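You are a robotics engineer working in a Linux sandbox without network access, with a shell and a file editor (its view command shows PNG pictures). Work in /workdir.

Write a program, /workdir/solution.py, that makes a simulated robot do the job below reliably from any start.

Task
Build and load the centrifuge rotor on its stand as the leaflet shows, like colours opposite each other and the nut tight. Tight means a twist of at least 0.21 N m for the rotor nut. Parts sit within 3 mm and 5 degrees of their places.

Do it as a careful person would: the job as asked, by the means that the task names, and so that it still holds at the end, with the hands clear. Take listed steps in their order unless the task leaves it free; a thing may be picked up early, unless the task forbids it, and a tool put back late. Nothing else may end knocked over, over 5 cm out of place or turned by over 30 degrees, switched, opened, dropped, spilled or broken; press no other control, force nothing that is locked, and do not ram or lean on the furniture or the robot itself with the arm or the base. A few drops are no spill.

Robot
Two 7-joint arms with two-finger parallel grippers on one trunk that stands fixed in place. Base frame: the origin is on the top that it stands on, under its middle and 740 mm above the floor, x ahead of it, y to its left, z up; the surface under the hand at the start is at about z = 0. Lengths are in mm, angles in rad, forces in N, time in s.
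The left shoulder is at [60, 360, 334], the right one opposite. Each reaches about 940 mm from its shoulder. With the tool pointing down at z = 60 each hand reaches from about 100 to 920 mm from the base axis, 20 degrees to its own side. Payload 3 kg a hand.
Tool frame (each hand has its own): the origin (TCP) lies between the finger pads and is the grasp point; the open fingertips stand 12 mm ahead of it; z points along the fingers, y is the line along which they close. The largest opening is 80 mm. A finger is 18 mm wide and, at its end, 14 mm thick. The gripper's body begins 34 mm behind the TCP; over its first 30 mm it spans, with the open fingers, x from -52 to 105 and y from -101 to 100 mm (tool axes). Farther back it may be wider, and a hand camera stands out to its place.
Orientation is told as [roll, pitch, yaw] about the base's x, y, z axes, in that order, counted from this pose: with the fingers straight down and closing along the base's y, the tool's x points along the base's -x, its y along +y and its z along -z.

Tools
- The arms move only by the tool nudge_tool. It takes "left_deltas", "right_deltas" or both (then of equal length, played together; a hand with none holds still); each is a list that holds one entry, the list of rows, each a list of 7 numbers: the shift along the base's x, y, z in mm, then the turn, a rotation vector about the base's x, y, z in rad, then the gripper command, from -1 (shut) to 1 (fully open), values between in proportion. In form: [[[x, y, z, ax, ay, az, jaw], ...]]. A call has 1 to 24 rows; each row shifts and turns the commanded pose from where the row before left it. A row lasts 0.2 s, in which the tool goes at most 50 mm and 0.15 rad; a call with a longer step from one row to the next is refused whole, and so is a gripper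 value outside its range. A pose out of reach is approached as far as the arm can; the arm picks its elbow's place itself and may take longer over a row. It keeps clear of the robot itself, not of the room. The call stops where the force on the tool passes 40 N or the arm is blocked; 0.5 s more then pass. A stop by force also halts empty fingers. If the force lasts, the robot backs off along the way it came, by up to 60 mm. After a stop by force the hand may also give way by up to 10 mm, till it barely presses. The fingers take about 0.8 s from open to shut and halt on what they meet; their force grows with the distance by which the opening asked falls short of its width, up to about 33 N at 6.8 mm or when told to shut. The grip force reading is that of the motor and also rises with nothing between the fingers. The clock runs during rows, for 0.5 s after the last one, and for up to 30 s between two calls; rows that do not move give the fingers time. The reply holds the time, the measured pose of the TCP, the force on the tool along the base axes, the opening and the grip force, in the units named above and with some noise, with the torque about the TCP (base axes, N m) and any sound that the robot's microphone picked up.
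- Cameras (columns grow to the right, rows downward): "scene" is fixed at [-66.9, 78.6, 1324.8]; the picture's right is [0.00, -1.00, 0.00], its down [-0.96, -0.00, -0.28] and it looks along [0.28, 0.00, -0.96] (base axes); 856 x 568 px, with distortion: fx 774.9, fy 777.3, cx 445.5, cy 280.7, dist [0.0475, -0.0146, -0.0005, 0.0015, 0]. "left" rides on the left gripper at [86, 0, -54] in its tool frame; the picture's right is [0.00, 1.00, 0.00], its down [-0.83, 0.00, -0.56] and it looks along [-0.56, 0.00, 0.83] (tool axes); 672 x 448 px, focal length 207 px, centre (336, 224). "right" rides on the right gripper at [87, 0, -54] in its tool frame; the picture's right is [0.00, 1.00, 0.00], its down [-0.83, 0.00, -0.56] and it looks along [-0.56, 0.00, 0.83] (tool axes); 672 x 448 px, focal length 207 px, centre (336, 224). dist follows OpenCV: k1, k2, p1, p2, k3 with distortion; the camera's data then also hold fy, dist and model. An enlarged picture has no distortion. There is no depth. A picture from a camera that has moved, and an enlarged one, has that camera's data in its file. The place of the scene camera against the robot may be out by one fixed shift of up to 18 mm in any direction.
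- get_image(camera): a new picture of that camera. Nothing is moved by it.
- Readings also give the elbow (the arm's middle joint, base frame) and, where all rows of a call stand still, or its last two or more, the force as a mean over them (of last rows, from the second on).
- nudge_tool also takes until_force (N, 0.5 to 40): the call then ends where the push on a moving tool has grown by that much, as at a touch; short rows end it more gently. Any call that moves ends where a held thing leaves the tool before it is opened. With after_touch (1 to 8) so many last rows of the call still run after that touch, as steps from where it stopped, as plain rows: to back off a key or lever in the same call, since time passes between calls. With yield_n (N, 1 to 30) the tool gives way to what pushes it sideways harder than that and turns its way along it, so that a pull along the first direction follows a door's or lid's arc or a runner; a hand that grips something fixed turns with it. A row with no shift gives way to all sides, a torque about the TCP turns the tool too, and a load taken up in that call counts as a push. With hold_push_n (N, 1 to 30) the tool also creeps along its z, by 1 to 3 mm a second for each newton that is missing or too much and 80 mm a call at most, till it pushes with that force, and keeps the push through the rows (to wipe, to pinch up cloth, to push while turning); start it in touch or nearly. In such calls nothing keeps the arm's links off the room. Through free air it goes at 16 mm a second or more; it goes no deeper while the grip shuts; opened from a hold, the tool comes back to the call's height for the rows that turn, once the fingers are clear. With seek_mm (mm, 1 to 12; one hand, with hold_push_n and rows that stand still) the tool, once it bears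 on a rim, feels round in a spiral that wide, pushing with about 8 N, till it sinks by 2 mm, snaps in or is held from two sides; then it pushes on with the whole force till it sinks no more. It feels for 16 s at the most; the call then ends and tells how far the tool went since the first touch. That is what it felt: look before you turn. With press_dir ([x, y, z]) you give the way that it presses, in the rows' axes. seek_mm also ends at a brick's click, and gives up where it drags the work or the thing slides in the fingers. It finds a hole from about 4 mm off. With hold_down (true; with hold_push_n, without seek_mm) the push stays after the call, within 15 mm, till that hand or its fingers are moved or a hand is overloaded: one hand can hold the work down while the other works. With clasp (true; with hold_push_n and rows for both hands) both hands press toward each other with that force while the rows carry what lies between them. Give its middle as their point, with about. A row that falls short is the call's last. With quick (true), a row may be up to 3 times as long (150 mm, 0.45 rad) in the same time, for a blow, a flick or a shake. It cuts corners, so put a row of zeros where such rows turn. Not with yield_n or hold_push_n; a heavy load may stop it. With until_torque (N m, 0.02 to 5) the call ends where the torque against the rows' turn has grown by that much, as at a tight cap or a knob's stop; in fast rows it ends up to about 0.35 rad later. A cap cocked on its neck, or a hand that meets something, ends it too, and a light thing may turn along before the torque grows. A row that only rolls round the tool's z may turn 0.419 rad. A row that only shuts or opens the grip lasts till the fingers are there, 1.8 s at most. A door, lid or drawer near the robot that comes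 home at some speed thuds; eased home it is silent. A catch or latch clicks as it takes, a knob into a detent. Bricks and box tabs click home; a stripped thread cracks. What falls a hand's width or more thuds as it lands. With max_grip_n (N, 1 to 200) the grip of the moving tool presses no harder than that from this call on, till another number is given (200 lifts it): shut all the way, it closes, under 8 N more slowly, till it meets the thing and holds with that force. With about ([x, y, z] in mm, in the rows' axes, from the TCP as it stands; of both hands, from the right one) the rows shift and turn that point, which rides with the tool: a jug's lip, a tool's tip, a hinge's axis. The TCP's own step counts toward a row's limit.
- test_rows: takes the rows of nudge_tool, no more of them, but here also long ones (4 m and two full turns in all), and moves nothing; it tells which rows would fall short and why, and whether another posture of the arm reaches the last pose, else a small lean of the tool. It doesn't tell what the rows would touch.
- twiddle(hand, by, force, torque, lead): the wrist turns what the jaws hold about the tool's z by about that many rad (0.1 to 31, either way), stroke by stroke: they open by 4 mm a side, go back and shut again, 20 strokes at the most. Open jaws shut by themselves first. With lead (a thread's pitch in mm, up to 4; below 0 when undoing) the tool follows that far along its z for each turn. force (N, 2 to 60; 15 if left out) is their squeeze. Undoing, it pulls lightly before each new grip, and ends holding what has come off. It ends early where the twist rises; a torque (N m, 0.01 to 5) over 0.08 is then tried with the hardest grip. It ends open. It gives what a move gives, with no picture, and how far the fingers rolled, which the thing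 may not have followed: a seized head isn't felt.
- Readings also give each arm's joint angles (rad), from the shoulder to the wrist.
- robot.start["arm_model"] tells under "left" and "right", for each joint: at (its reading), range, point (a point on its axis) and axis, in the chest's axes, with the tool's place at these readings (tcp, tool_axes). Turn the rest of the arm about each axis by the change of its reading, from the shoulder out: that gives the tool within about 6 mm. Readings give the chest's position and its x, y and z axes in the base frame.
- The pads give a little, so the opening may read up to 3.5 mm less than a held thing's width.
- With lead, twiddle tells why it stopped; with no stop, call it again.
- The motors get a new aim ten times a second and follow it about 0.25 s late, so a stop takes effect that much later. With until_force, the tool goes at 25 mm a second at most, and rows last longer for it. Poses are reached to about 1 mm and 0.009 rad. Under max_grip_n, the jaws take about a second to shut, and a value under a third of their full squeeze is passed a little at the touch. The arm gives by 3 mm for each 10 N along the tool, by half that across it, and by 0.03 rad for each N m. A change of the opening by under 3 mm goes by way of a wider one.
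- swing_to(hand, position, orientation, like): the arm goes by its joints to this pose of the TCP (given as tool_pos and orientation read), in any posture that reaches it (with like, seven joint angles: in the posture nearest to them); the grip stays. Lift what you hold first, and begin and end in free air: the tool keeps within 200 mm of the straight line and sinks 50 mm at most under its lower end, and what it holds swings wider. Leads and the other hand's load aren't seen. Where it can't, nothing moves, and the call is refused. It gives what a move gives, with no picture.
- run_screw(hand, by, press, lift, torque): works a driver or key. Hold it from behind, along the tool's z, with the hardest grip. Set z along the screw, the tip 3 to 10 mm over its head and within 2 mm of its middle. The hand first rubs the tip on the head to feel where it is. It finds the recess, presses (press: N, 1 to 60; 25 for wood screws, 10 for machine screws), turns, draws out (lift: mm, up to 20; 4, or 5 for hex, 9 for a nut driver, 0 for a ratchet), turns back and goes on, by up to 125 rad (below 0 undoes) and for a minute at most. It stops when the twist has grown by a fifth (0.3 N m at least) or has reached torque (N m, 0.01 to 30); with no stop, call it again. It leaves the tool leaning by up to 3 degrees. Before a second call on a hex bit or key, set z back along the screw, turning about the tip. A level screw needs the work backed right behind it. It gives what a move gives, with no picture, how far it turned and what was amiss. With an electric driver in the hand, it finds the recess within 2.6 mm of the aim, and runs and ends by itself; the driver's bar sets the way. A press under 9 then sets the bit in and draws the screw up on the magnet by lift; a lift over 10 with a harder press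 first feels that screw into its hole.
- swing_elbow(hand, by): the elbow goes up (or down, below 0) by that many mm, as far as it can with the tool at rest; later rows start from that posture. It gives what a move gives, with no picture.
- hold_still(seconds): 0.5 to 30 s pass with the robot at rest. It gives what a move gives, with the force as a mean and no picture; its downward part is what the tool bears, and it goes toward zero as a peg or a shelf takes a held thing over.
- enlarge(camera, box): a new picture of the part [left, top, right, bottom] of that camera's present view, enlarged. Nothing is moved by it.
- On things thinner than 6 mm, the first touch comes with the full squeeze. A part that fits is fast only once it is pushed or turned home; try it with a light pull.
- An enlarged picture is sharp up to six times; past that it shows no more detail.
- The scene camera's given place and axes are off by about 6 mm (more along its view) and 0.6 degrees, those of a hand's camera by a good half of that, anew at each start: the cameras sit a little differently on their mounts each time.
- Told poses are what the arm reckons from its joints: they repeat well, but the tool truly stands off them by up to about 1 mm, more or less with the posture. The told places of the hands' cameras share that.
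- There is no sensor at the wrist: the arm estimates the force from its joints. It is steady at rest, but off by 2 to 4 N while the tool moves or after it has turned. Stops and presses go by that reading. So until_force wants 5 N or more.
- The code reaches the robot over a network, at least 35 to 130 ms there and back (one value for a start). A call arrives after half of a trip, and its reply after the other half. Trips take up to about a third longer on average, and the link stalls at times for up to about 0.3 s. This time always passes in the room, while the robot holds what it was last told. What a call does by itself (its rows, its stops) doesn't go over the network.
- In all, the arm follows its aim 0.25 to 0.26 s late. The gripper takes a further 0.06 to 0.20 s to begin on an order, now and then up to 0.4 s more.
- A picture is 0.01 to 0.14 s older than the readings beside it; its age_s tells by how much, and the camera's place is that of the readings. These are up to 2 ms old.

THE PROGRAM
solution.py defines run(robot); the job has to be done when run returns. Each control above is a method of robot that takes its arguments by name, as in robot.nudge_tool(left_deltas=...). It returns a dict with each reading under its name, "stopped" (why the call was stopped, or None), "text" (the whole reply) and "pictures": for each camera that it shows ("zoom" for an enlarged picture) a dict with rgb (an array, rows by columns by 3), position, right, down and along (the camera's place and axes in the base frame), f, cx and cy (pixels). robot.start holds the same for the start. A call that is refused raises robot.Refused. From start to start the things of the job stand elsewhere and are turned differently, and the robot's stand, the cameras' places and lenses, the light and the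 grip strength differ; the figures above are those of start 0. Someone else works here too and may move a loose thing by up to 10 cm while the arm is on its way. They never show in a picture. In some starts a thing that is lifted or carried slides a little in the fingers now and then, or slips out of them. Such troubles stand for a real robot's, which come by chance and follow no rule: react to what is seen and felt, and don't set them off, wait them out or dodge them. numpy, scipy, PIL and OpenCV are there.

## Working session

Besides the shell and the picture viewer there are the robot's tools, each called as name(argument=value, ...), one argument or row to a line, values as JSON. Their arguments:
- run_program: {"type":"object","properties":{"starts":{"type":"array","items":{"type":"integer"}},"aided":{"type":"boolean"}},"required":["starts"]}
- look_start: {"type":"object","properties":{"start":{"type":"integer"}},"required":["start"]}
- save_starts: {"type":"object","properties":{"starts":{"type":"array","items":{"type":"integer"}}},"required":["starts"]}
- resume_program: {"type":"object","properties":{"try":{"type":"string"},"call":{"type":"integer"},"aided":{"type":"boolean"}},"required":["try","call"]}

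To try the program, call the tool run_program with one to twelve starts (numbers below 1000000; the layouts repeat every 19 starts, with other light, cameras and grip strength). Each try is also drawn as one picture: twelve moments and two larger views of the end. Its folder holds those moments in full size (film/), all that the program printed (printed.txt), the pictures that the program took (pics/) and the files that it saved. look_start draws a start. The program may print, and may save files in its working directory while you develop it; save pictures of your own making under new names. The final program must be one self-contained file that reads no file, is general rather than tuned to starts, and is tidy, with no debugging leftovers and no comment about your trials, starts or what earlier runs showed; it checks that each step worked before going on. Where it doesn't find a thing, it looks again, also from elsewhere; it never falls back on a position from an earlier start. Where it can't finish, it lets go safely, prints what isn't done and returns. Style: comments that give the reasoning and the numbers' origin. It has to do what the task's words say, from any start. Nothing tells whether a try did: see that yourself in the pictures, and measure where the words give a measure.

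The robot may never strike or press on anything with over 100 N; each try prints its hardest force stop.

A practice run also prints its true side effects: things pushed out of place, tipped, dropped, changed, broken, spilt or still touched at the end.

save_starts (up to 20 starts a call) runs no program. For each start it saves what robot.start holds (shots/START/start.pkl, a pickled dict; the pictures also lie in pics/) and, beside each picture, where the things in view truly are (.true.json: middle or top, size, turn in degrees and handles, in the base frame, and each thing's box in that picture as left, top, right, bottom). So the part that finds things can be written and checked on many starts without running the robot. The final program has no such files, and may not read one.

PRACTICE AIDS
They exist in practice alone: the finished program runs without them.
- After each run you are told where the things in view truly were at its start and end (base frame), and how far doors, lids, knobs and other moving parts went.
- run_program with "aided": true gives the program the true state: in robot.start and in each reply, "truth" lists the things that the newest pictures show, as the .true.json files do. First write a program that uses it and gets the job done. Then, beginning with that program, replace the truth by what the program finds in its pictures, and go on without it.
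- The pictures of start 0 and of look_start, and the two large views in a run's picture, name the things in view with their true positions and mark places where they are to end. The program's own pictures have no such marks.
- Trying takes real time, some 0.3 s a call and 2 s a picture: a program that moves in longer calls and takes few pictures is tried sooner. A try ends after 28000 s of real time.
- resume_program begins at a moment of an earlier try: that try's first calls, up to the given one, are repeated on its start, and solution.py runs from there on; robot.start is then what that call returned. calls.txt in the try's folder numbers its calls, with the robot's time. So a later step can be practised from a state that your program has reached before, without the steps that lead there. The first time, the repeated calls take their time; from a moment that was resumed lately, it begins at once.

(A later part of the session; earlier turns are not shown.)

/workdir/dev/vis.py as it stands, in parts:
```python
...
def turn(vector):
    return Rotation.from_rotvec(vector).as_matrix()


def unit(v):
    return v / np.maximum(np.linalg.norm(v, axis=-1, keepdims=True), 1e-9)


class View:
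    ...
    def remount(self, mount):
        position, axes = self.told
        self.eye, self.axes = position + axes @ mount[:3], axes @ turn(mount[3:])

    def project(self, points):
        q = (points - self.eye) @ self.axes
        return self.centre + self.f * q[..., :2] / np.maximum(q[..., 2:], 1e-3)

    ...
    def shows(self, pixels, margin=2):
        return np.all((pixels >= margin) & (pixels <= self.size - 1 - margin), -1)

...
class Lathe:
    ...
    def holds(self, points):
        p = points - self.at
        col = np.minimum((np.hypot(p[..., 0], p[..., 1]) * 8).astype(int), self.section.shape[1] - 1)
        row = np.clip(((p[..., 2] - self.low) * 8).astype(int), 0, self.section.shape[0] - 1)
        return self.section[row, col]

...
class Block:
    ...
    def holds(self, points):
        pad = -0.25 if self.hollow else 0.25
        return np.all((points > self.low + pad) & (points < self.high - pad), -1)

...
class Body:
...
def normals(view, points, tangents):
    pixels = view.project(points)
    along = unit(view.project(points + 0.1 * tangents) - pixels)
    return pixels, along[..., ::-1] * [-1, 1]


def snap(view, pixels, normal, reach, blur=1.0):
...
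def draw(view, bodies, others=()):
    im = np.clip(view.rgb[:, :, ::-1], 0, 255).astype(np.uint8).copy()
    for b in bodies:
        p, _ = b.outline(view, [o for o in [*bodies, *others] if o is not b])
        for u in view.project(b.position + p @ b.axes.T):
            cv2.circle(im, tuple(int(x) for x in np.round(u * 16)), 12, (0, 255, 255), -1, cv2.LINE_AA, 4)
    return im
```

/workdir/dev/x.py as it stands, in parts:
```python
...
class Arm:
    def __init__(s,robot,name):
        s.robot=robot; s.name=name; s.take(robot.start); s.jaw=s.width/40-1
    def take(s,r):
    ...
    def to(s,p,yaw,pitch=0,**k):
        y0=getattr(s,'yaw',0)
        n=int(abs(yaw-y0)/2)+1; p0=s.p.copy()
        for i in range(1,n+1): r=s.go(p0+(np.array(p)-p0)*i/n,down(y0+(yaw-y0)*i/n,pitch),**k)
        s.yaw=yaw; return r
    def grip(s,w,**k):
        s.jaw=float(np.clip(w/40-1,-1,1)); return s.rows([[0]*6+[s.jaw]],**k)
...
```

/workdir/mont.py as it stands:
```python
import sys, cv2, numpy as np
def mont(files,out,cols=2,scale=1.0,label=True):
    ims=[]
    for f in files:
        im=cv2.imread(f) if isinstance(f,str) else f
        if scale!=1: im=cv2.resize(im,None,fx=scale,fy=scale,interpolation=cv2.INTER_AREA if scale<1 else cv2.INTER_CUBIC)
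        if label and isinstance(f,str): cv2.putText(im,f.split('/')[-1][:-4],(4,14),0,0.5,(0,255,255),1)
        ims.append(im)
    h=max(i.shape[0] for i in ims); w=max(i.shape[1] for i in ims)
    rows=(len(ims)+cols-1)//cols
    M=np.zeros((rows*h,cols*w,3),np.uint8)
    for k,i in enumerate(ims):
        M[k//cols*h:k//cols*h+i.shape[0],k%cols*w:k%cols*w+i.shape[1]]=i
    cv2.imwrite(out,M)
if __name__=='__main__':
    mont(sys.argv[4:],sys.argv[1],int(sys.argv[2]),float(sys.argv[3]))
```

View /workdir/v/a.jpg

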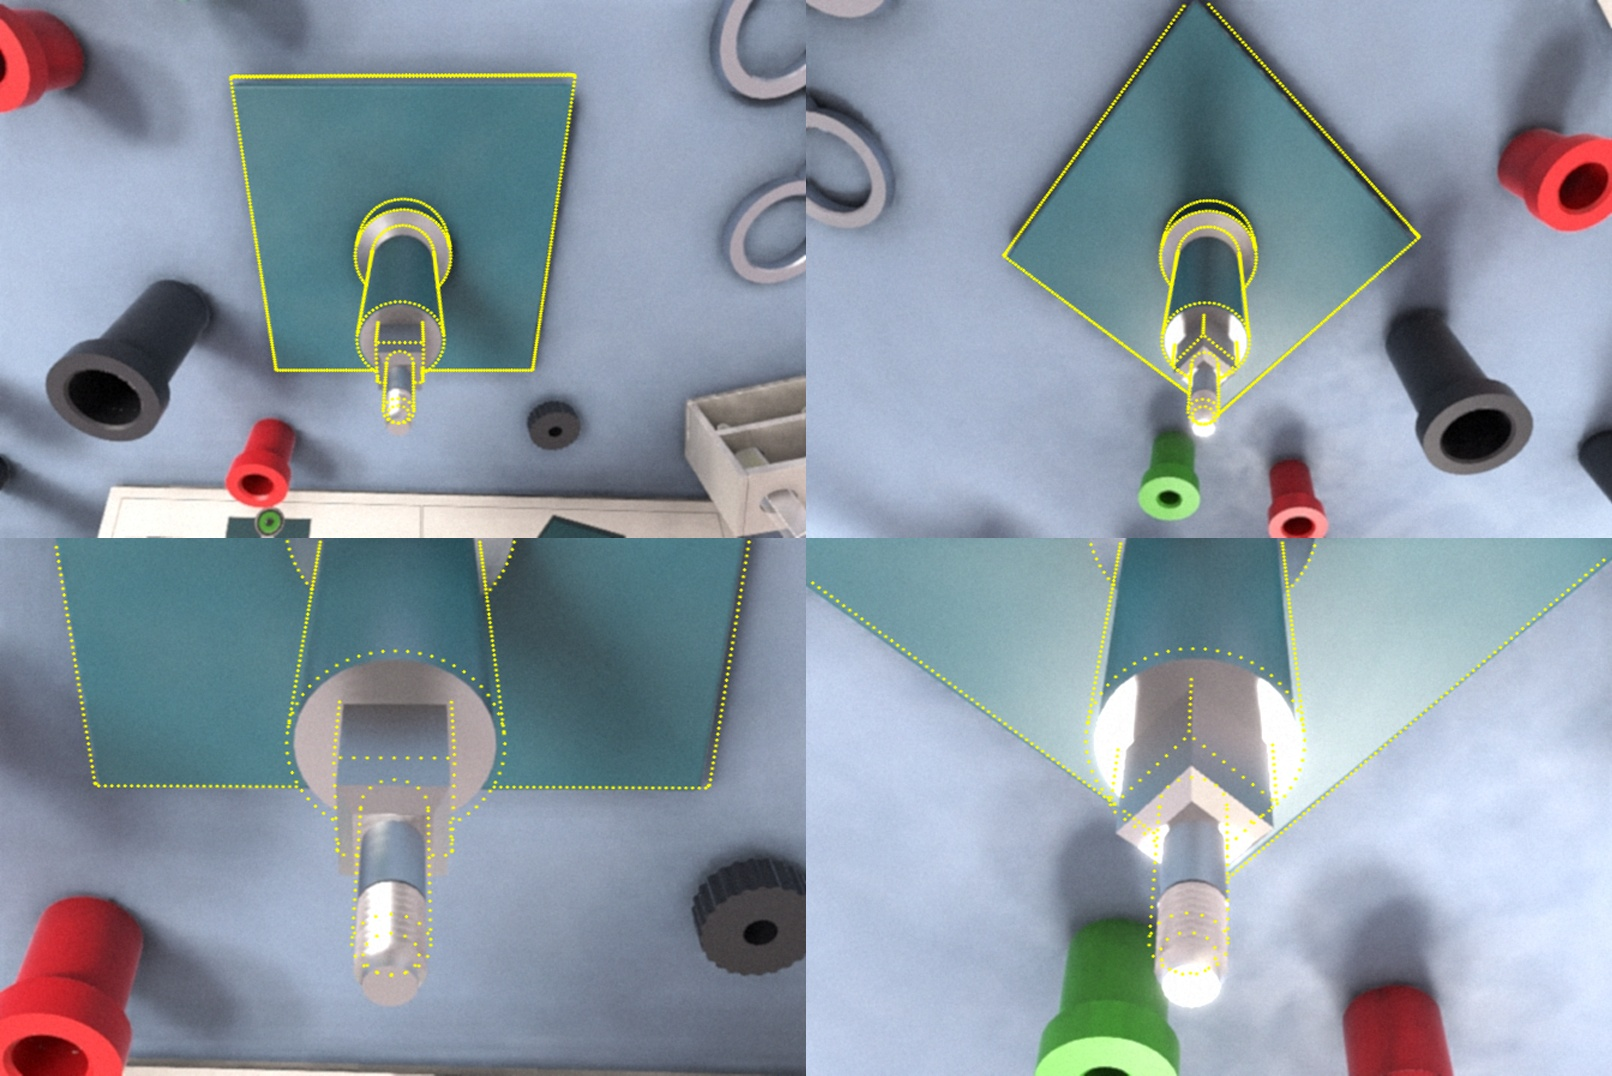

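```bash
cd /workdir; cat > dev/geo2.py <<'EOF'
import sys,pickle; sys.path[:0]=['/workdir','/workdir/dev']
from vis import *
from mont import mont
P=pickle.load(open('/workdir/dev/geo.pkl','rb'))
def sq(h,z,n=25):
    c=np.array([(-h,-h,z),(h,-h,z),(h,h,z),(-h,h,z)]); t=(np.arange(n)+.5)[:,None]/n
    return np.vstack([c[i]+(c[(i+1)%4]-c[i])*t for i in range(4)]),np.vstack([np.tile(unit(c[(i+1)%4]-c[i]),(n,1)) for i in range(4)])
def circ(r,z,n=60,c=(0,0)):
    a=np.linspace(0,2*np.pi,n,endpoint=False); return np.column_stack([c[0]+r*np.cos(a),c[1]+r*np.sin(a),z+0*a]),np.column_stack([-np.sin(a),np.cos(a),0*a])
def fitdims(groups,d,prior,reaches,mount):
    # groups: list of (views, curves(d), body(d), pose keys)
    keys=list(d); x=np.r_[mount,[d[k] for k in keys]]
    D=lambda y:dict(zip(keys,y[6:]))
    def world(g,d):
        p,t=(np.vstack(k) for k in zip(*g[1](d))); R=turn([0,0,d.get(g[3]+'a',0)]); o=np.array([d[g[3]+'x'],d[g[3]+'y'],0])
        return p@R.T+o,t@R.T,R,o
    for reach in reaches:
        obs=[]
        for g in groups:
            p,t,R,o=world(g,D(x)); B=Body(g[2](D(x)),o,R); ob=[]
            for v in g[0]:
                v.remount(x[:6]); u,n=normals(v,p,t); q,s=snap(v,u,n,reach)
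                hid=B.holds(p[:,None]+unit(v.eye-p)[:,None]*np.arange(0.7,170,0.8)[:,None]).any(1)
                ob.append((v,q,n,(s>0.015)&v.shows(u)&~hid))
            obs.append(ob)
        def res(y):
            out=[]; dd=D(y)
            for g,ob in zip(groups,obs):
                p=world(g,dd)[0]
                for v,q,n,k in ob:
                    v.remount(y[:6]); e=((v.project(p)-q)*n).sum(1)[k]; c=reach/4; out.append(np.sign(e)*c*np.sqrt(np.log1p((e/c)**2)))
            return np.concatenate(out+[(y[:3]-mount[:3])/prior['m']*3,(y[3:6]-mount[3:])/prior['m']*3*500,[(dd[k]-v)*w for k,(v,w) in prior.get('d',{}).items()]])
        r=least_squares(res,x,x_scale=[1,1,1,.01,.01,.01]+[.01 if k.endswith('a') else 1 for k in keys],max_nfev=15); x=r.x
    print(x[:6].round(4).tolist(),{k:round(float(v),3 if k.endswith('a') else 2) for k,v in D(x).items()},np.median(abs(r.fun)))
    ims=[]
    for g,ob in zip(groups,obs):
        p=world(g,D(x))[0]
        for v,q,n,k in ob:
            v.remount(x[:6]); im=v.rgb[:,:,::-1].astype(np.uint8).copy()
            for u in v.project(p)[k]: cv2.circle(im,tuple(int(a) for a in np.round(u*16)),12,(0,255,255),-1,cv2.LINE_AA,4)
            ims.append(im)
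    return x[:6],D(x),ims
if __name__=='__main__':
    Vs=[View(p) for p in P['stand']+P['tip']]; Vy=[View(p) for p in P['yoke']+P['hub']]
    sb=lambda d:[Block([-d['ph'],-d['ph'],0],[d['ph'],d['ph'],d['pz']]),Lathe([(0,10),(d['cr'],10),(d['cr'],d['cz']),(d['sr'],d['cz']+7),(d['sr'],d['sz']),(0,d['sz'])]),Block([-d['qh'],-d['qh'],90],[d['qh'],d['qh'],d['qz']]),Lathe([(0,110),(4,110),(4,d['tz']-1.3),(d['tr'],d['tz']),(0,d['tz'])])]
    sc=lambda d:[sq(d['ph'],d['pz'],40),circ(d['cr'],d['cz']),circ(d['sr'],d['sz']),sq(d['qh'],d['sz'],8),sq(d['qh'],d['qz'],8),circ(d['tr'],d['tz'],24)]
    cs=lambda d:[(d['L'],0),(0,d['L']),(-d['L'],0),(0,-d['L'])]
    yb=lambda d:[Lathe([(0,0),(d['hr'],0),(d['hr'],28),(0,28)])]+[Lathe([(d['ri'],0),(d['ro'],0),(d['ro'],d['rz']),(d['ri'],d['rz'])],c) for c in cs(d)]
    yc=lambda d:[circ(d['hr'],d['hz']),sq(d['hh'],d['hz'],10)]+[circ(d[r],d['rz'],50,c) for c in cs(d) for r in('ri','ro')]
    d=dict(sx=365.3,sy=90,sa=0,ph=67,pz=10,cr=20,cz=19,sr=13,sz=100,qh=6.5,qz=119,tr=2.8,tz=146, yx=301,yy=298,ya=np.radians(-24),L=64,ri=19,ro=24,rz=10,hr=18,hz=28,hh=7)
    m,d,ims=fitdims([(Vs,sc,sb,'s'),(Vy,yc,yb,'y')],d,dict(m=2,d=dict(tz=(146,10),hz=(28,10))),[14,12,10,8,6,4,3,3,2,2],np.zeros(6))
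    np.save('/workdir/dev/mountL0.npy',m)
    mont([ims[i] for i in (0,9,11,12,14,15)],'/workdir/v/a.jpg',2,1.1)
EOF
python3 dev/geo2.py
```

```text
[2.4257, -1.6608, -3.0858, 0.0034, -0.0055, -0.0049] {'sx': 365.53, 'sy': 89.87, 'sa': -0.0, 'ph': 67.99, 'pz': 16.76, 'cr': 21.51, 'cz': 27.68, 'sr': 13.65, 'sz': 102.24, 'qh': 6.85, 'qz': 120.55, 'tr': 3.58, 'tz': 145.96, 'yx': 300.01, 'yy': 296.38, 'ya': -0.411, 'L': 64.9, 'ri': 22.16, 'ro': 22.16, 'rz': -0.84, 'hr': 18.64, 'hz': 28.0, 'hh': 7.05} 0.37084287821221495
```

View /workdir/v/a.jpg

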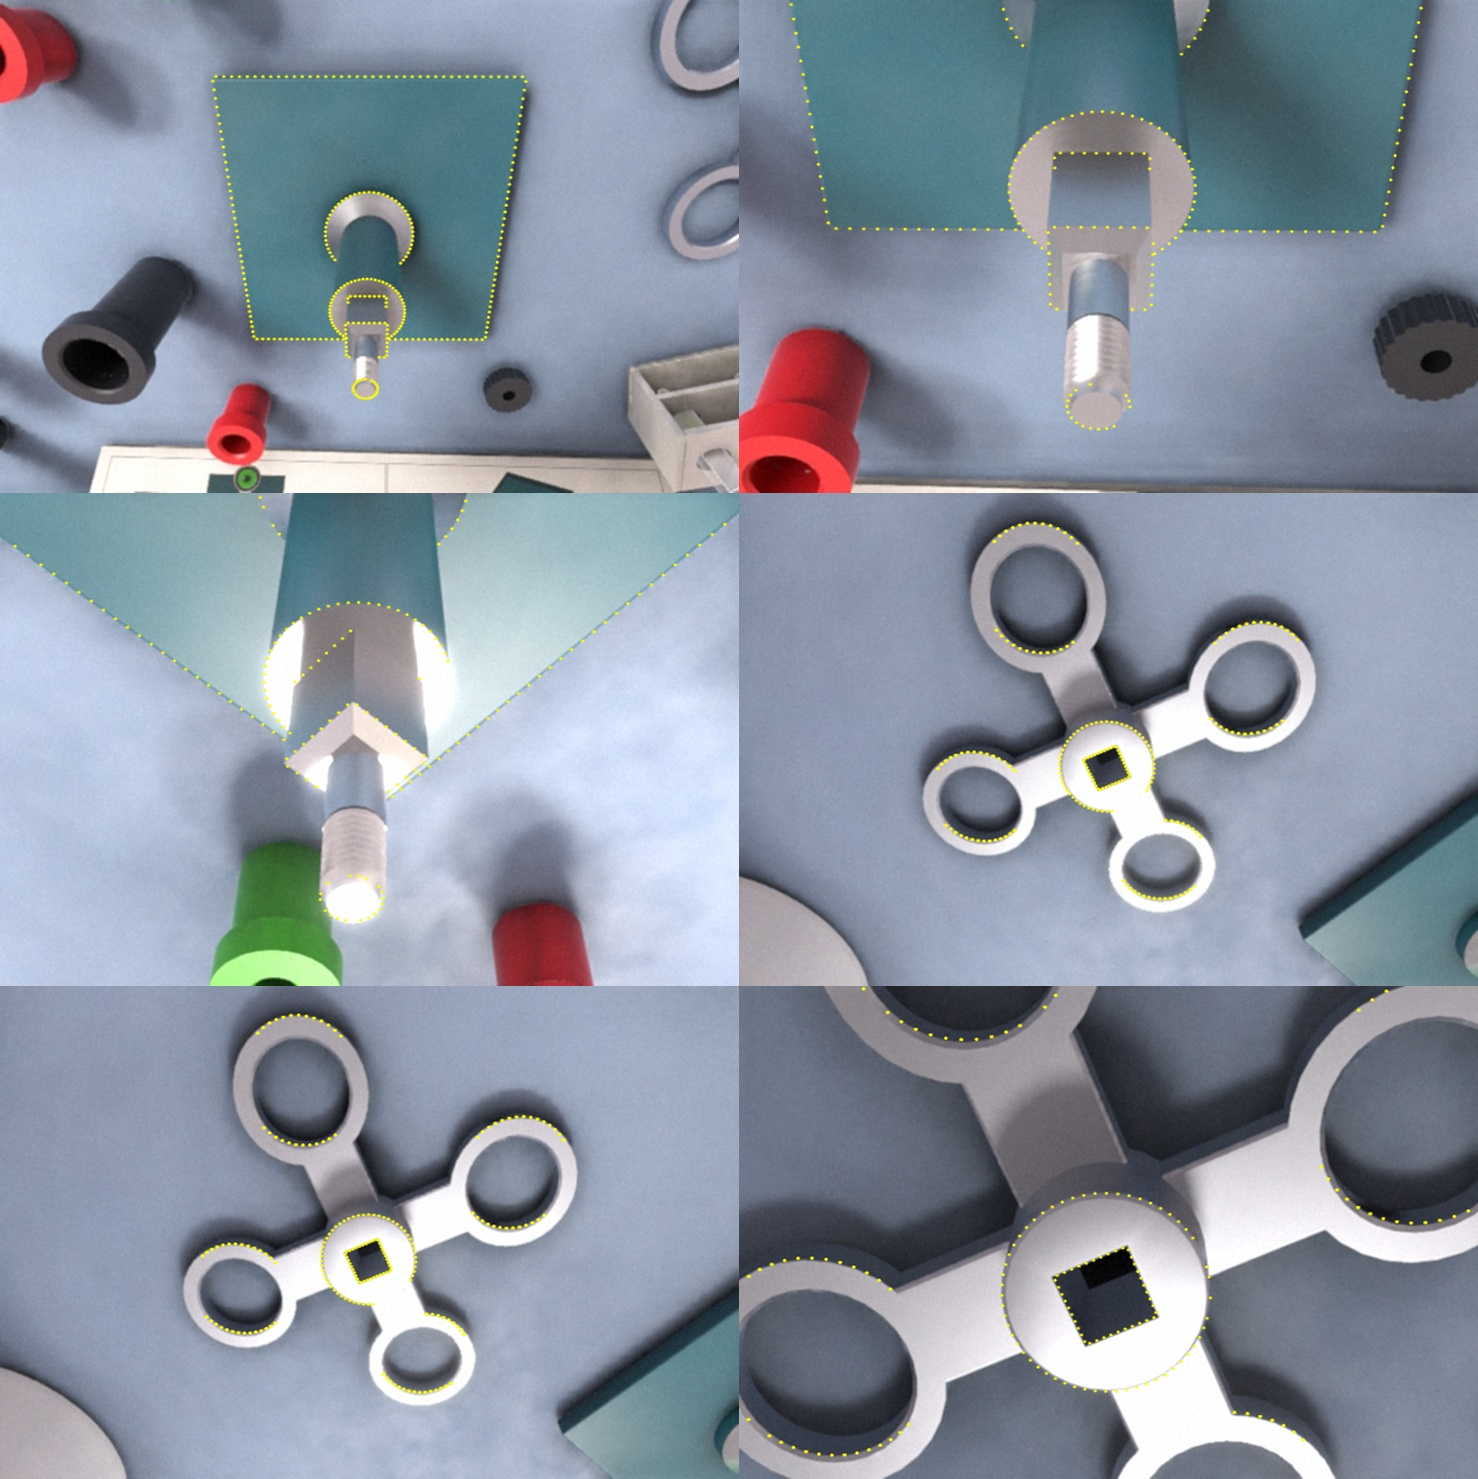

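```bash
cd /workdir; cat > dev/geo3.py <<'EOF'
from geo2 import *
Vs=[View(p) for p in P['stand']+P['tip']]; Vy=[View(p) for p in P['yoke']+P['hub']]
sb=lambda d:[Block([-d['ph'],-d['ph'],0],[d['ph'],d['ph'],d['pz']]),Lathe([(0,10),(d['cr'],10),(d['cr'],d['cz']),(d['sr'],d['cz']+7),(d['sr'],d['sz']),(0,d['sz'])]),Block([-d['qh'],-d['qh'],90],[d['qh'],d['qh'],d['qz']]),Lathe([(0,110),(4,110),(4,d['tz']-1.3),(d['tr'],d['tz']),(0,d['tz'])])]
sc=lambda d:[sq(d['ph'],d['pz'],40),circ(d['cr'],d['cz']),circ(d['sr'],d['sz']),sq(d['qh'],d['sz'],8),sq(d['qh'],d['qz'],8),circ(d['tr'],d['tz'],24),circ(3.9,d['bz'],24)]
cs=lambda d:[(d['L'],0),(0,d['L']),(-d['L'],0),(0,-d['L'])]
yb=lambda d:[Lathe([(0,0),(d['hr'],0),(d['hr'],28),(0,28)])]+[Lathe([(d['ri'],0),(d['ro'],0),(d['ro'],d['rz']),(d['ri'],d['rz'])],c) for c in cs(d)]
yc=lambda d:[circ(d['hr'],d['hz']),sq(d['hh'],d['hz'],10)]+[circ(d[r],d['rz'],50,c) for c in cs(d) for r in('ri','ro')]
d=dict(sx=365.5,sy=90,sa=0,ph=70,pz=12,cr=22,cz=23,sr=14,sz=100,qh=7,qz=119,tr=2.8,tz=146,bz=133, yx=300.6,yy=297,ya=-.411,L=63,ri=19,ro=25,rz=10,hr=19,hz=28,hh=7.2,
 nx=476,ny=180,nr=14.7,nz=16,nh=3.8,wx=525,wy=400,wr=17,wz=8,wh=4.5,tx=482,ty=286,ur=11,uz=124)
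G=[(Vs,sc,sb,'s'),(Vy,yc,yb,'y'),
 ([View(p) for p in P['nut']],lambda d:[circ(d['nr'],d['nz']),circ(d['nh'],d['nz'],24)],lambda d:[],'n'),
 ([View(p) for p in P['washer']],lambda d:[circ(d['wr'],d['wz']),circ(d['wh'],d['wz'],24)],lambda d:[],'w')]
m,d,ims=fitdims(G,d,dict(m=2,d=dict(tz=(146,30),hz=(28,30),ph=(70,100),rz=(10,3),nz=(16,30),wz=(8,30))),[8,8,6,6,4,3,3,2,2],np.array([4,-1.6,-3,0.0034,-.0055,-.0049]))
np.save('/workdir/dev/mountL0.npy',m)
mont([ims[i] for i in (9,14,15,17,19,20)],'/workdir/v/a.jpg',2,1.1)
# right hand parts
def cup(k,H): return lambda d:[circ(d[k+'R'],H),circ(d[k+'i'],H-d[k+'c'])]
for key,k,H,R,i,xy in [('bucket','b',85,22.5,14,(402,-32)),('red','r',46,17.5,9,(284,-57)),('green','g',46,17.5,6,(158,-174))]:
    d={k+'x':xy[0],k+'y':xy[1],k+'R':R,k+'i':i,k+'c':1.5}
    m,d,ims=fitdims([([View(p) for p in P[key]],cup(k,H),lambda d:[],k)],d,dict(m=1,d={k+'R':(R,100)}),[30,20,14,8,8,6,4,3,2],np.zeros(6))
EOF
cd dev; python3 geo3.py
```

```text
[2.6627, -2.5695, -5.8941, 0.0043, -0.0063, -0.005] {'sx': 365.54, 'sy': 89.87, 'sa': -0.001, 'ph': 70.0, 'pz': 11.65, 'cr': 22.15, 'cz': 23.16, 'sr': 14.02, 'sz': 100.06, 'qh': 7.03, 'qz': 118.99, 'tr': 2.98, 'tz': 146.0, 'bz': 133.51, 'yx': 301.37, 'yy': 297.63, 'ya': -0.414, 'L': 62.7, 'ri': 18.05, 'ro': 25.17, 'rz': 9.34, 'hr': 18.77, 'hz': 28.01, 'hh': 7.1, 'nx': 475.78, 'ny': 179.35, 'nr': 15.75, 'nz': 16.0, 'nh': 2.75, 'wx': 525.06, 'wy': 400.07, 'wr': 16.92, 'wz': 8.0, 'wh': 4.54, 'tx': 2.3678048146286264e+22, 'ty': -6.462478829982482e+22, 'ur': -4.68790114419383e+21, 'uz': -5.719061019764413e+21} 0.35144321957620905
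[-0.188, -0.6134, 1.18, 0.0007, -0.0002, -0.0] {'bx': 402.03, 'by': -31.85, 'bR': 22.51, 'bi': 14.52, 'bc': 1.14} 0.14848010230483105
[-0.1621, -0.5105, 1.1661, 0.0008, -0.0001, -0.0] {'rx': 283.3, 'ry': -57.35, 'rR': 17.51, 'ri': 9.15, 'rc': 1.46} 0.14818522922768987
[0.309, -0.9084, 0.3323, 0.0005, 0.0002, 0.0001] {'gx': 156.81, 'gy': -174.35, 'gR': 17.5, 'gi': 6.15, 'gc': 1.42} 0.18492942592764386
```

View /workdir/v/a.jpg

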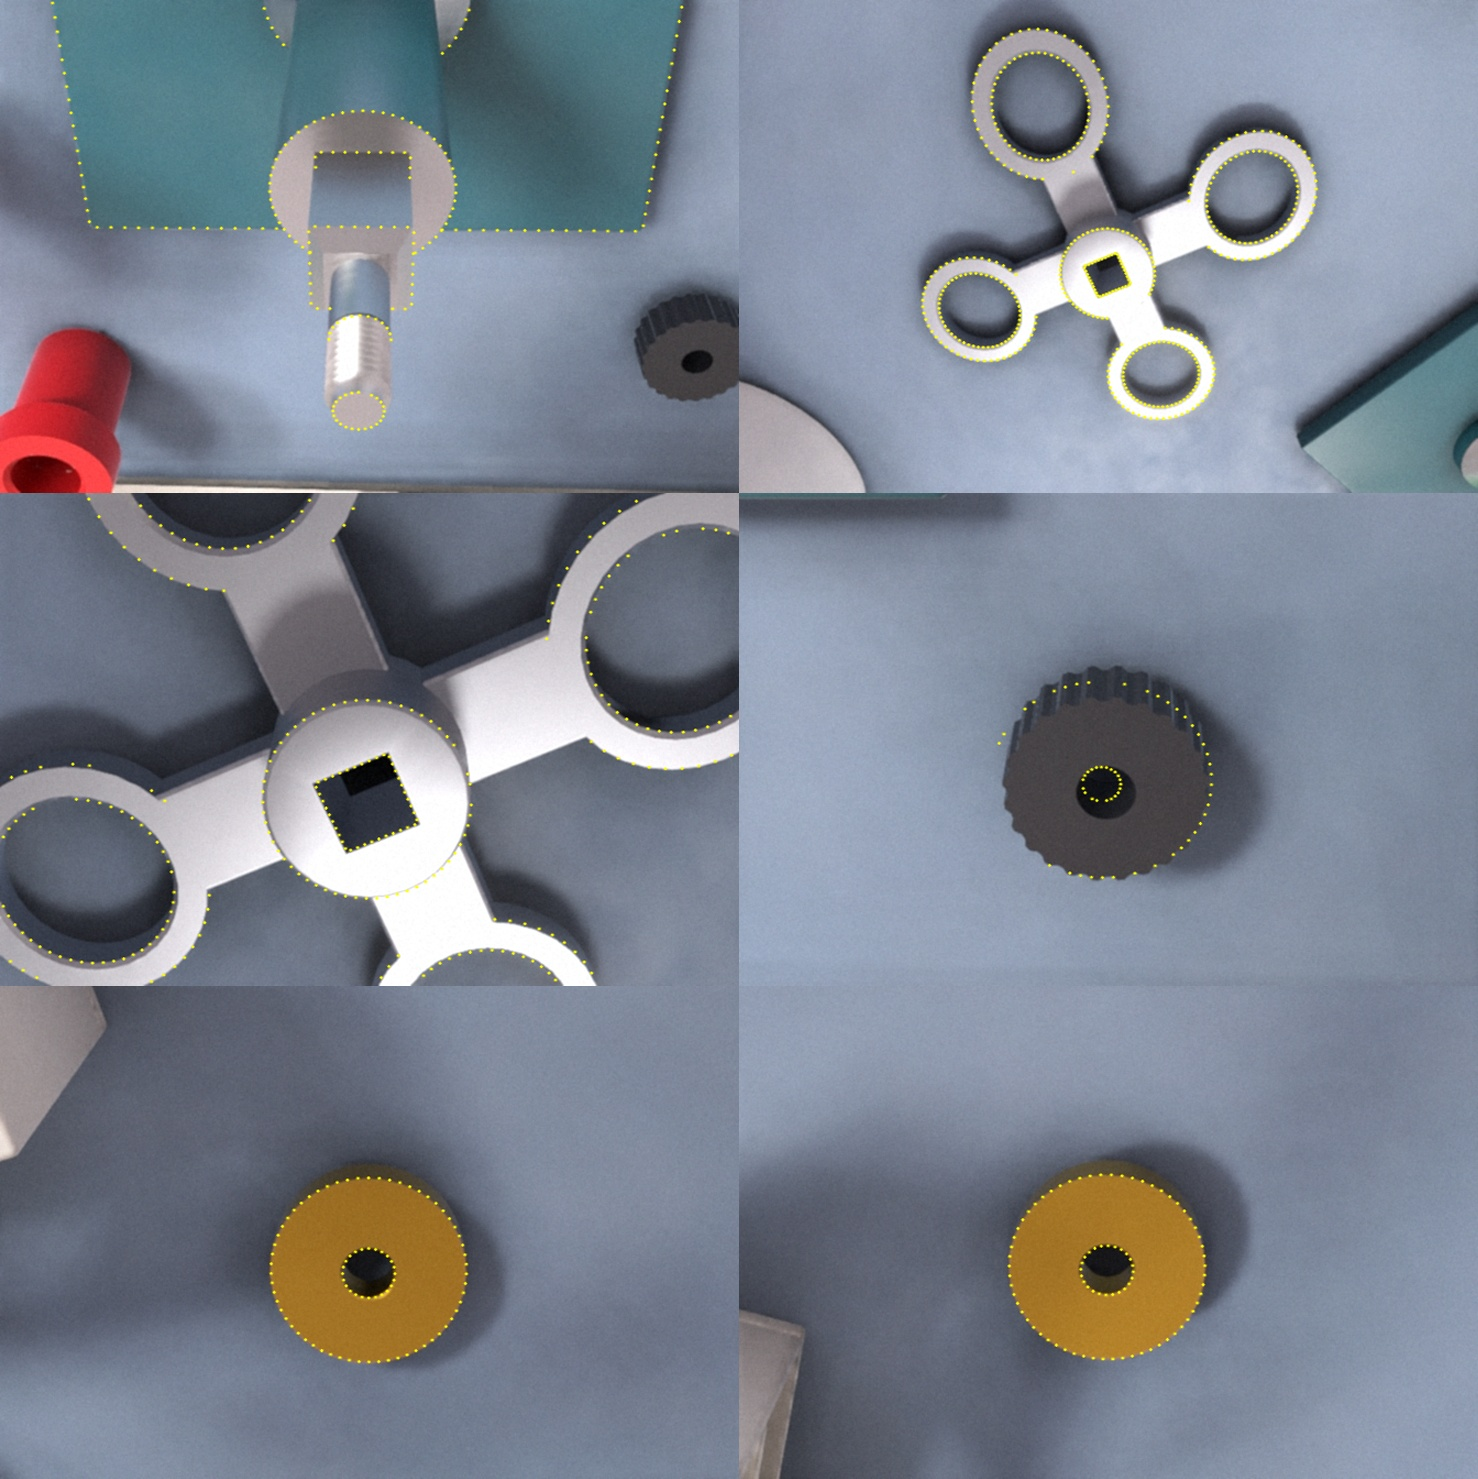

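```bash
cd /workdir; cat > dev/shapes.py <<'EOF'
from vis import *
def cup(R,H,flange,r,foot,bore,lead,floor):
    return [Lathe([(0,0),(r-foot,0),(r,foot),(r,H-flange),(R,H-flange),(R,H),(bore+lead,H),(bore,H-lead),(bore,floor),(0,floor)],smooth=(8,))]
BUCKET=cup(22.5,85,12,18,3,14.5,1.5,3)
RED=cup(17.5,46,12,14,1,9.1,1.5,1)
GREEN=cup(17.5,46,12,14,1,6.1,1.5,1)
WASHER=[Lathe([(4.5,0),(17,0),(17,8),(4.5,8),(4.5,0)],smooth=(4,))]
NUT=[Lathe([(4.2,0),(11,0),(11,4),(14.7,4),(14.7,16),(4.2,16),(4.2,0)],smooth=(6,))]
TUBE=[Lathe([(0,0),(2.5,0),(8.5,22),(8.5,108),(11,108),(11,120),(0,120)])]
CS=[(63,0),(0,63),(-63,0),(0,-63)]
YOKE=[Lathe([(0,0),(19,0),(19,28),(0,28)]),Block([-7.2,-7.2,0],[7.2,7.2,28],True)]+[Lathe([(18.5,0),(25,0),(25,10),(20,10),(18.5,8.5),(18.5,0)],c,smooth=(5,)) for c in CS]+[Block([-41,-11,0],[41,11,10]),Block([-11,-41,0],[11,41,10])]
STAND=[Block([-70,-70,0],[70,70,11.7]),Lathe([(0,11),(22,11),(22,23),(14,30),(14,100),(0,100)]),Block([-7,-7,100],[7,7,119]),Lathe([(0,119),(4,119),(4,144.5),(3,146),(0,146)],smooth=(1,2))]
EOF
cat > dev/geo4.py <<'EOF'
import sys,json; sys.path[:0]=['/workdir','/workdir/dev']
from shapes import *
from mont import mont
def load(f):
    d=json.load(open(f[:-4]+'.json')); d['rgb']=cv2.imread(f)[:,:,::-1]; return View(d)
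def place(v,S,xyz,px,z,yaw=0,crop=None):
    # shift the body sideways to the view so that its point at height z lands on pixel px
    p=np.array([*xyz],float); top=p+[0,0,z]; ray=v.axes@np.r_[(np.array(px)-v.centre)/v.f,1]; depth=(top-v.eye)@v.axes[:,2]
    return Body(S,v.eye+ray*depth-[0,0,z],turn([0,0,yaw]))
R='/workdir/runs/003_start5/pics/00%d_zoom.png'
v3,v5,v2,v4=load(R%3),load(R%5),load(R%2),load(R%4)
a=draw(v3,[place(v3,BUCKET,(233,-201,0),(251.5,666.5-569),85),place(v3,RED,(314,-269,0),(593,857-569),46)])
b=draw(v5,[place(v5,NUT,(161,13,0),(328,1394-1138),16)])
c=draw(v2,[place(v2,YOKE,(233,341,0),(1247-856,206),28,np.radians(17))])
d=draw(v4,[place(v4,TUBE,(413,267,4),(1267-856,701-569),120)])
up=lambda i:cv2.resize(i,None,fx=1.6,fy=1.6,interpolation=cv2.INTER_CUBIC)
mont([up(a[40:470,150:690]),up(b[150:450,150:520]),up(c[150:430,40:580]),up(d[60:360,250:560])],'/workdir/v/a.jpg',2)
EOF
python3 dev/geo4.py
cat > solution.py <<'EOF'
import sys; sys.path.insert(0,'/workdir/dev')
from x import *
def run(robot):
    L=Arm(robot,'left'); R=Arm(robot,'right')
    L.to([400,450,330],0)
    p=robot.start['pictures']['scene']
    def z():
        q=R.p+[0,0,110]-p['position']; u=p['cx']+p['f']*(q@p['right'])/(q@p['along']); v=p['cy']+p['f']*(q@p['down'])/(q@p['along'])
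        r=robot.enlarge(camera='scene',box=[int(max(u-240,0)),int(max(v-160,0)),int(min(u+240,855)),int(v+160)]); return r['pictures']['zoom'],R.p,R.R
    o=[]
    for yaw in [-0.15,1.42]:
        R.to([400,-130,200],yaw,still=2); o.append(z())
    R.grip(0);o.append(z())
    pickle.dump(o,open('/workdir/dev/hand.pkl','wb'))
EOF
```

```text
(no output)
```

View /workdir/v/a.jpg

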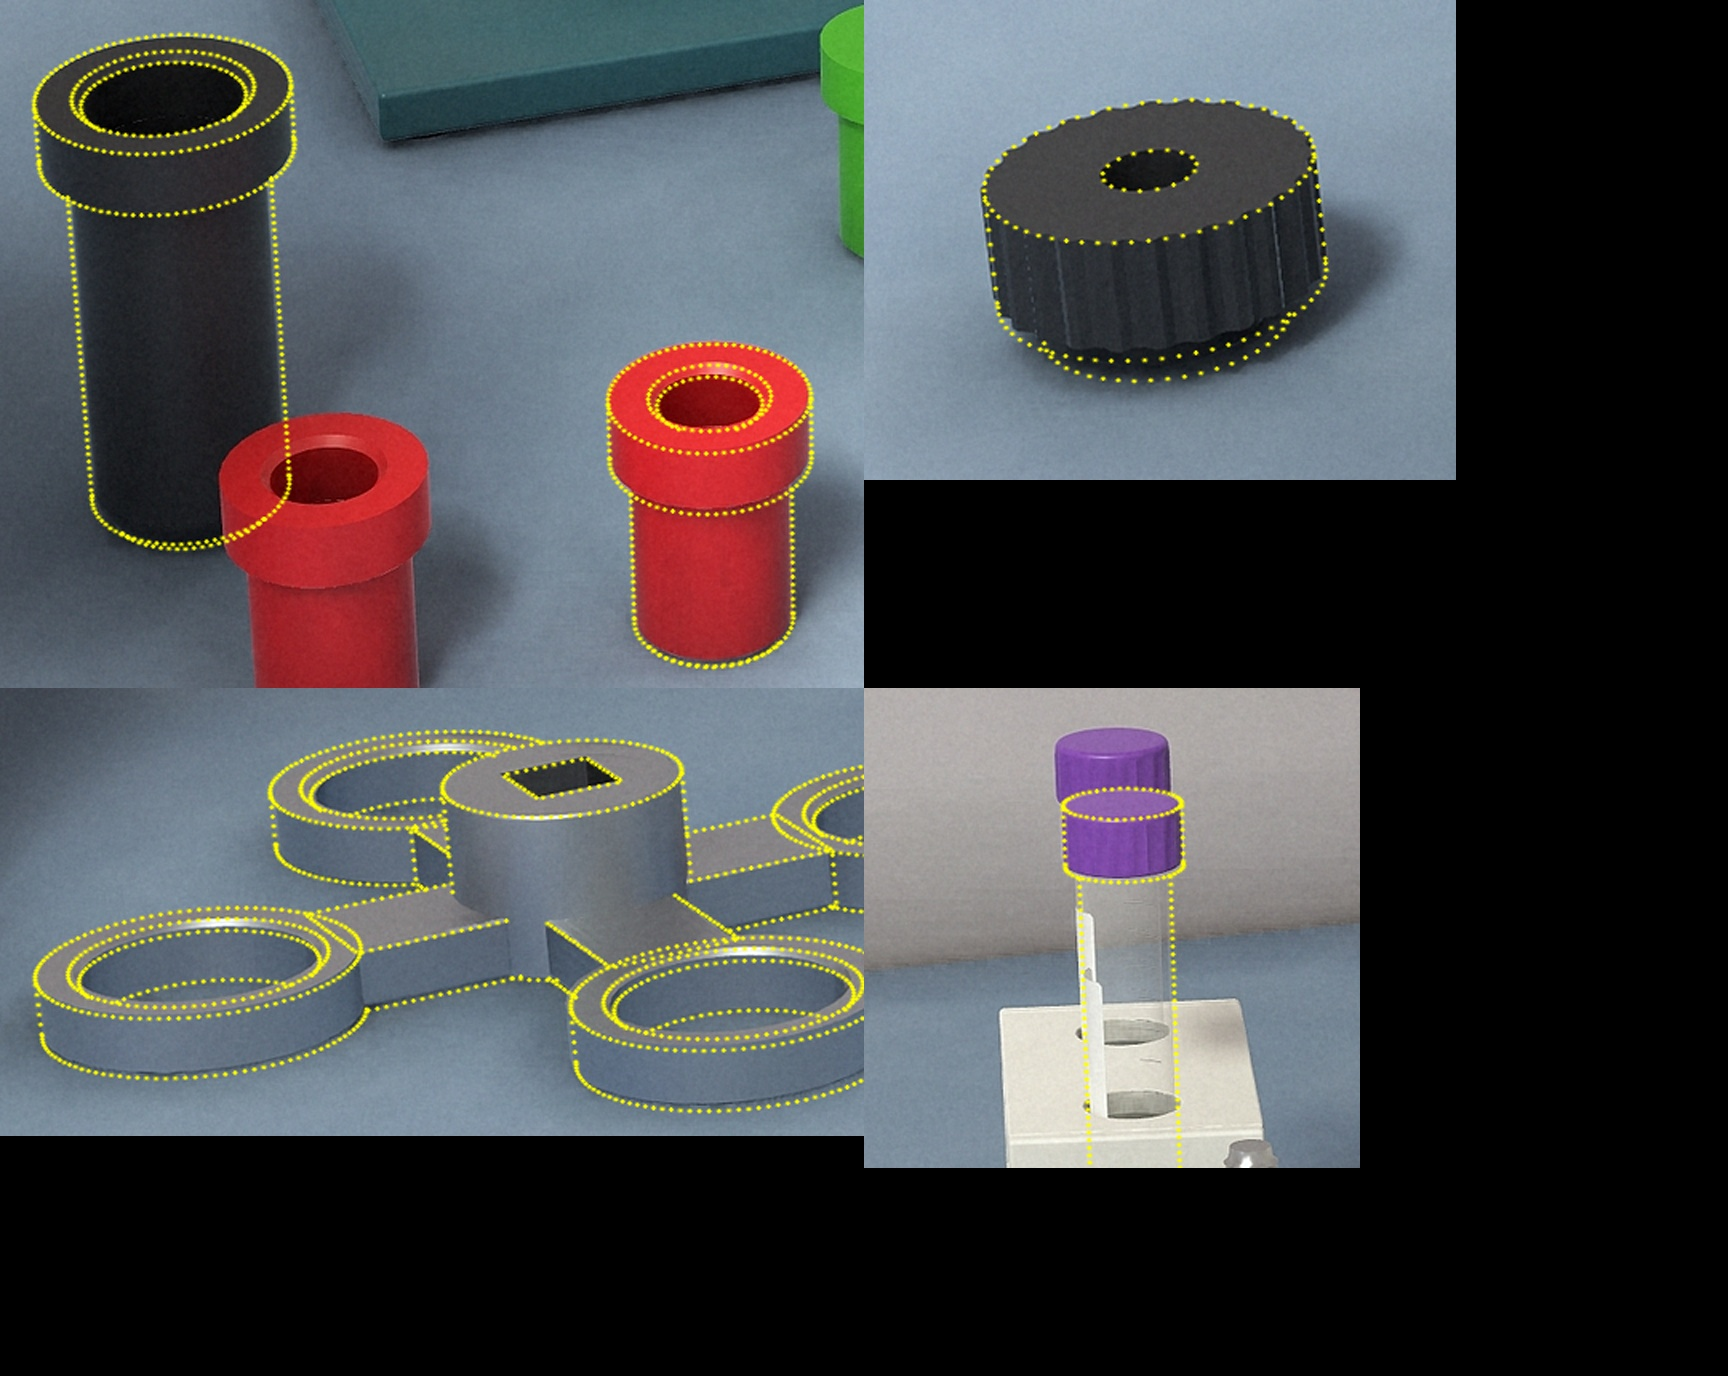

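run_program(
  starts=[5],
  aided=true,
)

```text
start 5: the program crashed; ended at 0 s after 1 calls; force stops 0; side effects: none; picture: runs/007_start5/film.png
truly, at the start (base frame, mm): rotor yoke middle [233.0, 341.0, 14.0], turned 17.0 degrees; clamp washer middle [363.0, 183.0, 4.0], turned 68.0 degrees; rotor bucket middle [233.0, -201.0, 43.0], turned -10.0 degrees; tube adapter middle [314.0, -269.0, 23.0], turned -98.0 degrees; rotor bucket middle [489.0, -16.0, 43.0], turned 55.0 degrees; tube adapter middle [390.0, -152.0, 23.0], turned -102.0 degrees; rotor bucket middle [468.0, -177.0, 43.0], turned 172.0 degrees; tube adapter middle [246.0, -270.0, 23.0], turned 132.0 degrees; rotor bucket middle [359.0, -398.0, 43.0], turned -129.0 degrees; tube adapter middle [276.0, 124.0, 23.0], turned 126.0 degrees; purple-capped tube middle [413.0, 267.0, 64.0], turned -102.0 degrees; purple-capped tube middle [422.0, 313.0, 64.0], turned -102.0 degrees; rotor nut middle [161.0, 13.0, 8.0], turned 65.0 degrees; tube stand middle [418.0, 290.0, 33.0], turned -102.0 degrees; carton of wipes middle [645.0, -390.0, 38.0], turned -90.0 degrees; leaflet middle [642.0, -5.0, 133.0], turned -89.0 degrees
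truly, at the end (base frame, mm): rotor yoke middle [233.0, 341.0, 14.0], turned 17.0 degrees; clamp washer middle [363.0, 183.0, 4.0], turned 68.0 degrees; rotor bucket middle [233.0, -201.0, 43.0], turned -10.0 degrees; tube adapter middle [314.0, -269.0, 23.0], turned -98.0 degrees; rotor bucket middle [489.0, -16.0, 43.0], turned 55.0 degrees; tube adapter middle [390.0, -152.0, 23.0], turned -102.0 degrees; rotor bucket middle [468.0, -177.0, 43.0], turned 172.0 degrees; tube adapter middle [246.0, -270.0, 23.0], turned 132.0 degrees; rotor bucket middle [359.0, -398.0, 43.0], turned -129.0 degrees; tube adapter middle [276.0, 124.0, 23.0], turned 126.0 degrees; purple-capped tube middle [413.0, 267.0, 64.0], turned -102.0 degrees; purple-capped tube middle [422.0, 313.0, 64.0], turned -102.0 degrees; rotor nut middle [161.0, 13.0, 8.0], turned 65.0 degrees; tube stand middle [418.0, 290.0, 33.0], turned -102.0 degrees; carton of wipes middle [645.0, -390.0, 38.0], turned -90.0 degrees; leaflet middle [642.0, -5.0, 133.0], turned -89.0 degrees
Traceback (most recent call last):
  File "solution.py", line 5, in run
    L.to([400,450,330],0)
    ~~~~^^^^^^^^^^^^^^^^^
  File "/workdir/dev/x.py", line 27, in to
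    for i in range(1,n+1): r=s.go(p0+(np.array(p)-p0)*i/n,down(y0+(yaw-y0)*i/n,pitch),**k)
                             ~~~~^^^^^^^^^^^^^^^^^^^^^^^^^^^^^^^^^^^^^^^^^^^^^^^^^^^^^^^^^
  File "/workdir/dev/x.py", line 21, in go
    r=s.rows(rows[:24],**k); rows=rows[24:]
  File "/workdir/dev/x.py", line 15, in rows
    return s.take(s.robot.nudge_tool(**{s.name+'_deltas':[[[float(v) for v in r] for r in rows]]},**k))
                  ~~~~~~~~~~~~~~~~~~^^^^^^^^^^^^^^^^^^^^^^^^^^^^^^^^^^^^^^^^^^^^^^^^^^^^^^^^^^^^^^^^^^
Refused: 1.0025 is not a number from -1 to 1
```

```bash
cd /workdir; sed -i 's/s.jaw=s.width\/40-1/s.jaw=min(1,s.width\/40-1)/' dev/x.py
```

```text
(no output)
```

run_program(
  starts=[5],
  aided=true,
)

```text
start 5: the program ran to its end; ended at 10 s after 7 calls; force stops 0; side effects: none; picture: runs/008_start5/film.png
truly, at the start (base frame, mm): rotor yoke middle [233.0, 341.0, 14.0], turned 17.0 degrees; clamp washer middle [363.0, 183.0, 4.0], turned 68.0 degrees; rotor bucket middle [233.0, -201.0, 43.0], turned -10.0 degrees; tube adapter middle [314.0, -269.0, 23.0], turned -98.0 degrees; rotor bucket middle [489.0, -16.0, 43.0], turned 55.0 degrees; tube adapter middle [390.0, -152.0, 23.0], turned -102.0 degrees; rotor bucket middle [468.0, -177.0, 43.0], turned 172.0 degrees; tube adapter middle [246.0, -270.0, 23.0], turned 132.0 degrees; rotor bucket middle [359.0, -398.0, 43.0], turned -129.0 degrees; tube adapter middle [276.0, 124.0, 23.0], turned 126.0 degrees; purple-capped tube middle [413.0, 267.0, 64.0], turned -102.0 degrees; purple-capped tube middle [422.0, 313.0, 64.0], turned -102.0 degrees; rotor nut middle [161.0, 13.0, 8.0], turned 65.0 degrees; tube stand middle [418.0, 290.0, 33.0], turned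 -102.0 degrees; carton of wipes middle [645.0, -390.0, 38.0], turned -90.0 degrees; leaflet middle [642.0, -5.0, 133.0], turned -89.0 degrees
truly, at the end (base frame, mm): rotor yoke middle [233.0, 341.0, 14.0], turned 17.0 degrees; clamp washer middle [363.0, 183.0, 4.0], turned 68.0 degrees; rotor bucket middle [233.0, -201.0, 43.0], turned -10.0 degrees; tube adapter middle [314.0, -269.0, 23.0], turned -98.0 degrees; rotor bucket middle [489.0, -16.0, 43.0], turned 55.0 degrees; tube adapter middle [390.0, -152.0, 23.0], turned -102.0 degrees; rotor bucket middle [468.0, -177.0, 43.0], turned 172.0 degrees; tube adapter middle [246.0, -270.0, 23.0], turned 132.0 degrees; rotor bucket middle [359.0, -398.0, 43.0], turned -129.0 degrees; tube adapter middle [276.0, 124.0, 23.0], turned 126.0 degrees; purple-capped tube middle [413.0, 267.0, 64.0], turned -102.0 degrees; purple-capped tube middle [422.0, 313.0, 64.0], turned -102.0 degrees; rotor nut middle [161.0, 13.0, 8.0], turned 65.0 degrees; rotor stand middle [365.0, -10.0, 73.0], turned -90.0 degrees; leaflet middle [642.0, -5.0, 133.0], turned -89.0 degrees; tube stand middle [418.0, 290.0, 33.0], turned -102.0 degrees
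```

```bash
cd /workdir; cat > dev/geo5.py <<'EOF'
import sys,pickle; sys.path[:0]=['/workdir','/workdir/dev']
from shapes import *
from mont import mont
o=pickle.load(open('/workdir/dev/hand.pkl','rb')); ims=[]
for k,(p,pos,R) in enumerate(o[:2]):
    v=View(p); im=v.rgb[:,:,::-1].astype(np.uint8).copy(); ax=k
    def P(a,z):
        q=np.zeros(3); q[ax]=a; q[2]=z; return tuple(int(x) for x in v.project(pos+R@q))
    for a in range(-120,121,20):
        cv2.line(im,P(a,20),P(a,-260),(0,255,255) if a else (0,0,255),1); 
        if a%40==0: cv2.putText(im,str(a),P(a,32),0,.4,(0,255,255))
    for z in range(-260,21,20):
        cv2.line(im,P(-120,z),P(120,z),(0,255,255) if z else (0,0,255),1); cv2.putText(im,str(z),P(125 if k else -125,z),0,.4,(0,255,255))
    ims.append(im)
mont(ims,'/workdir/v/a.jpg',2)
EOF
python3 dev/geo5.py
```

```text
(no output)
```

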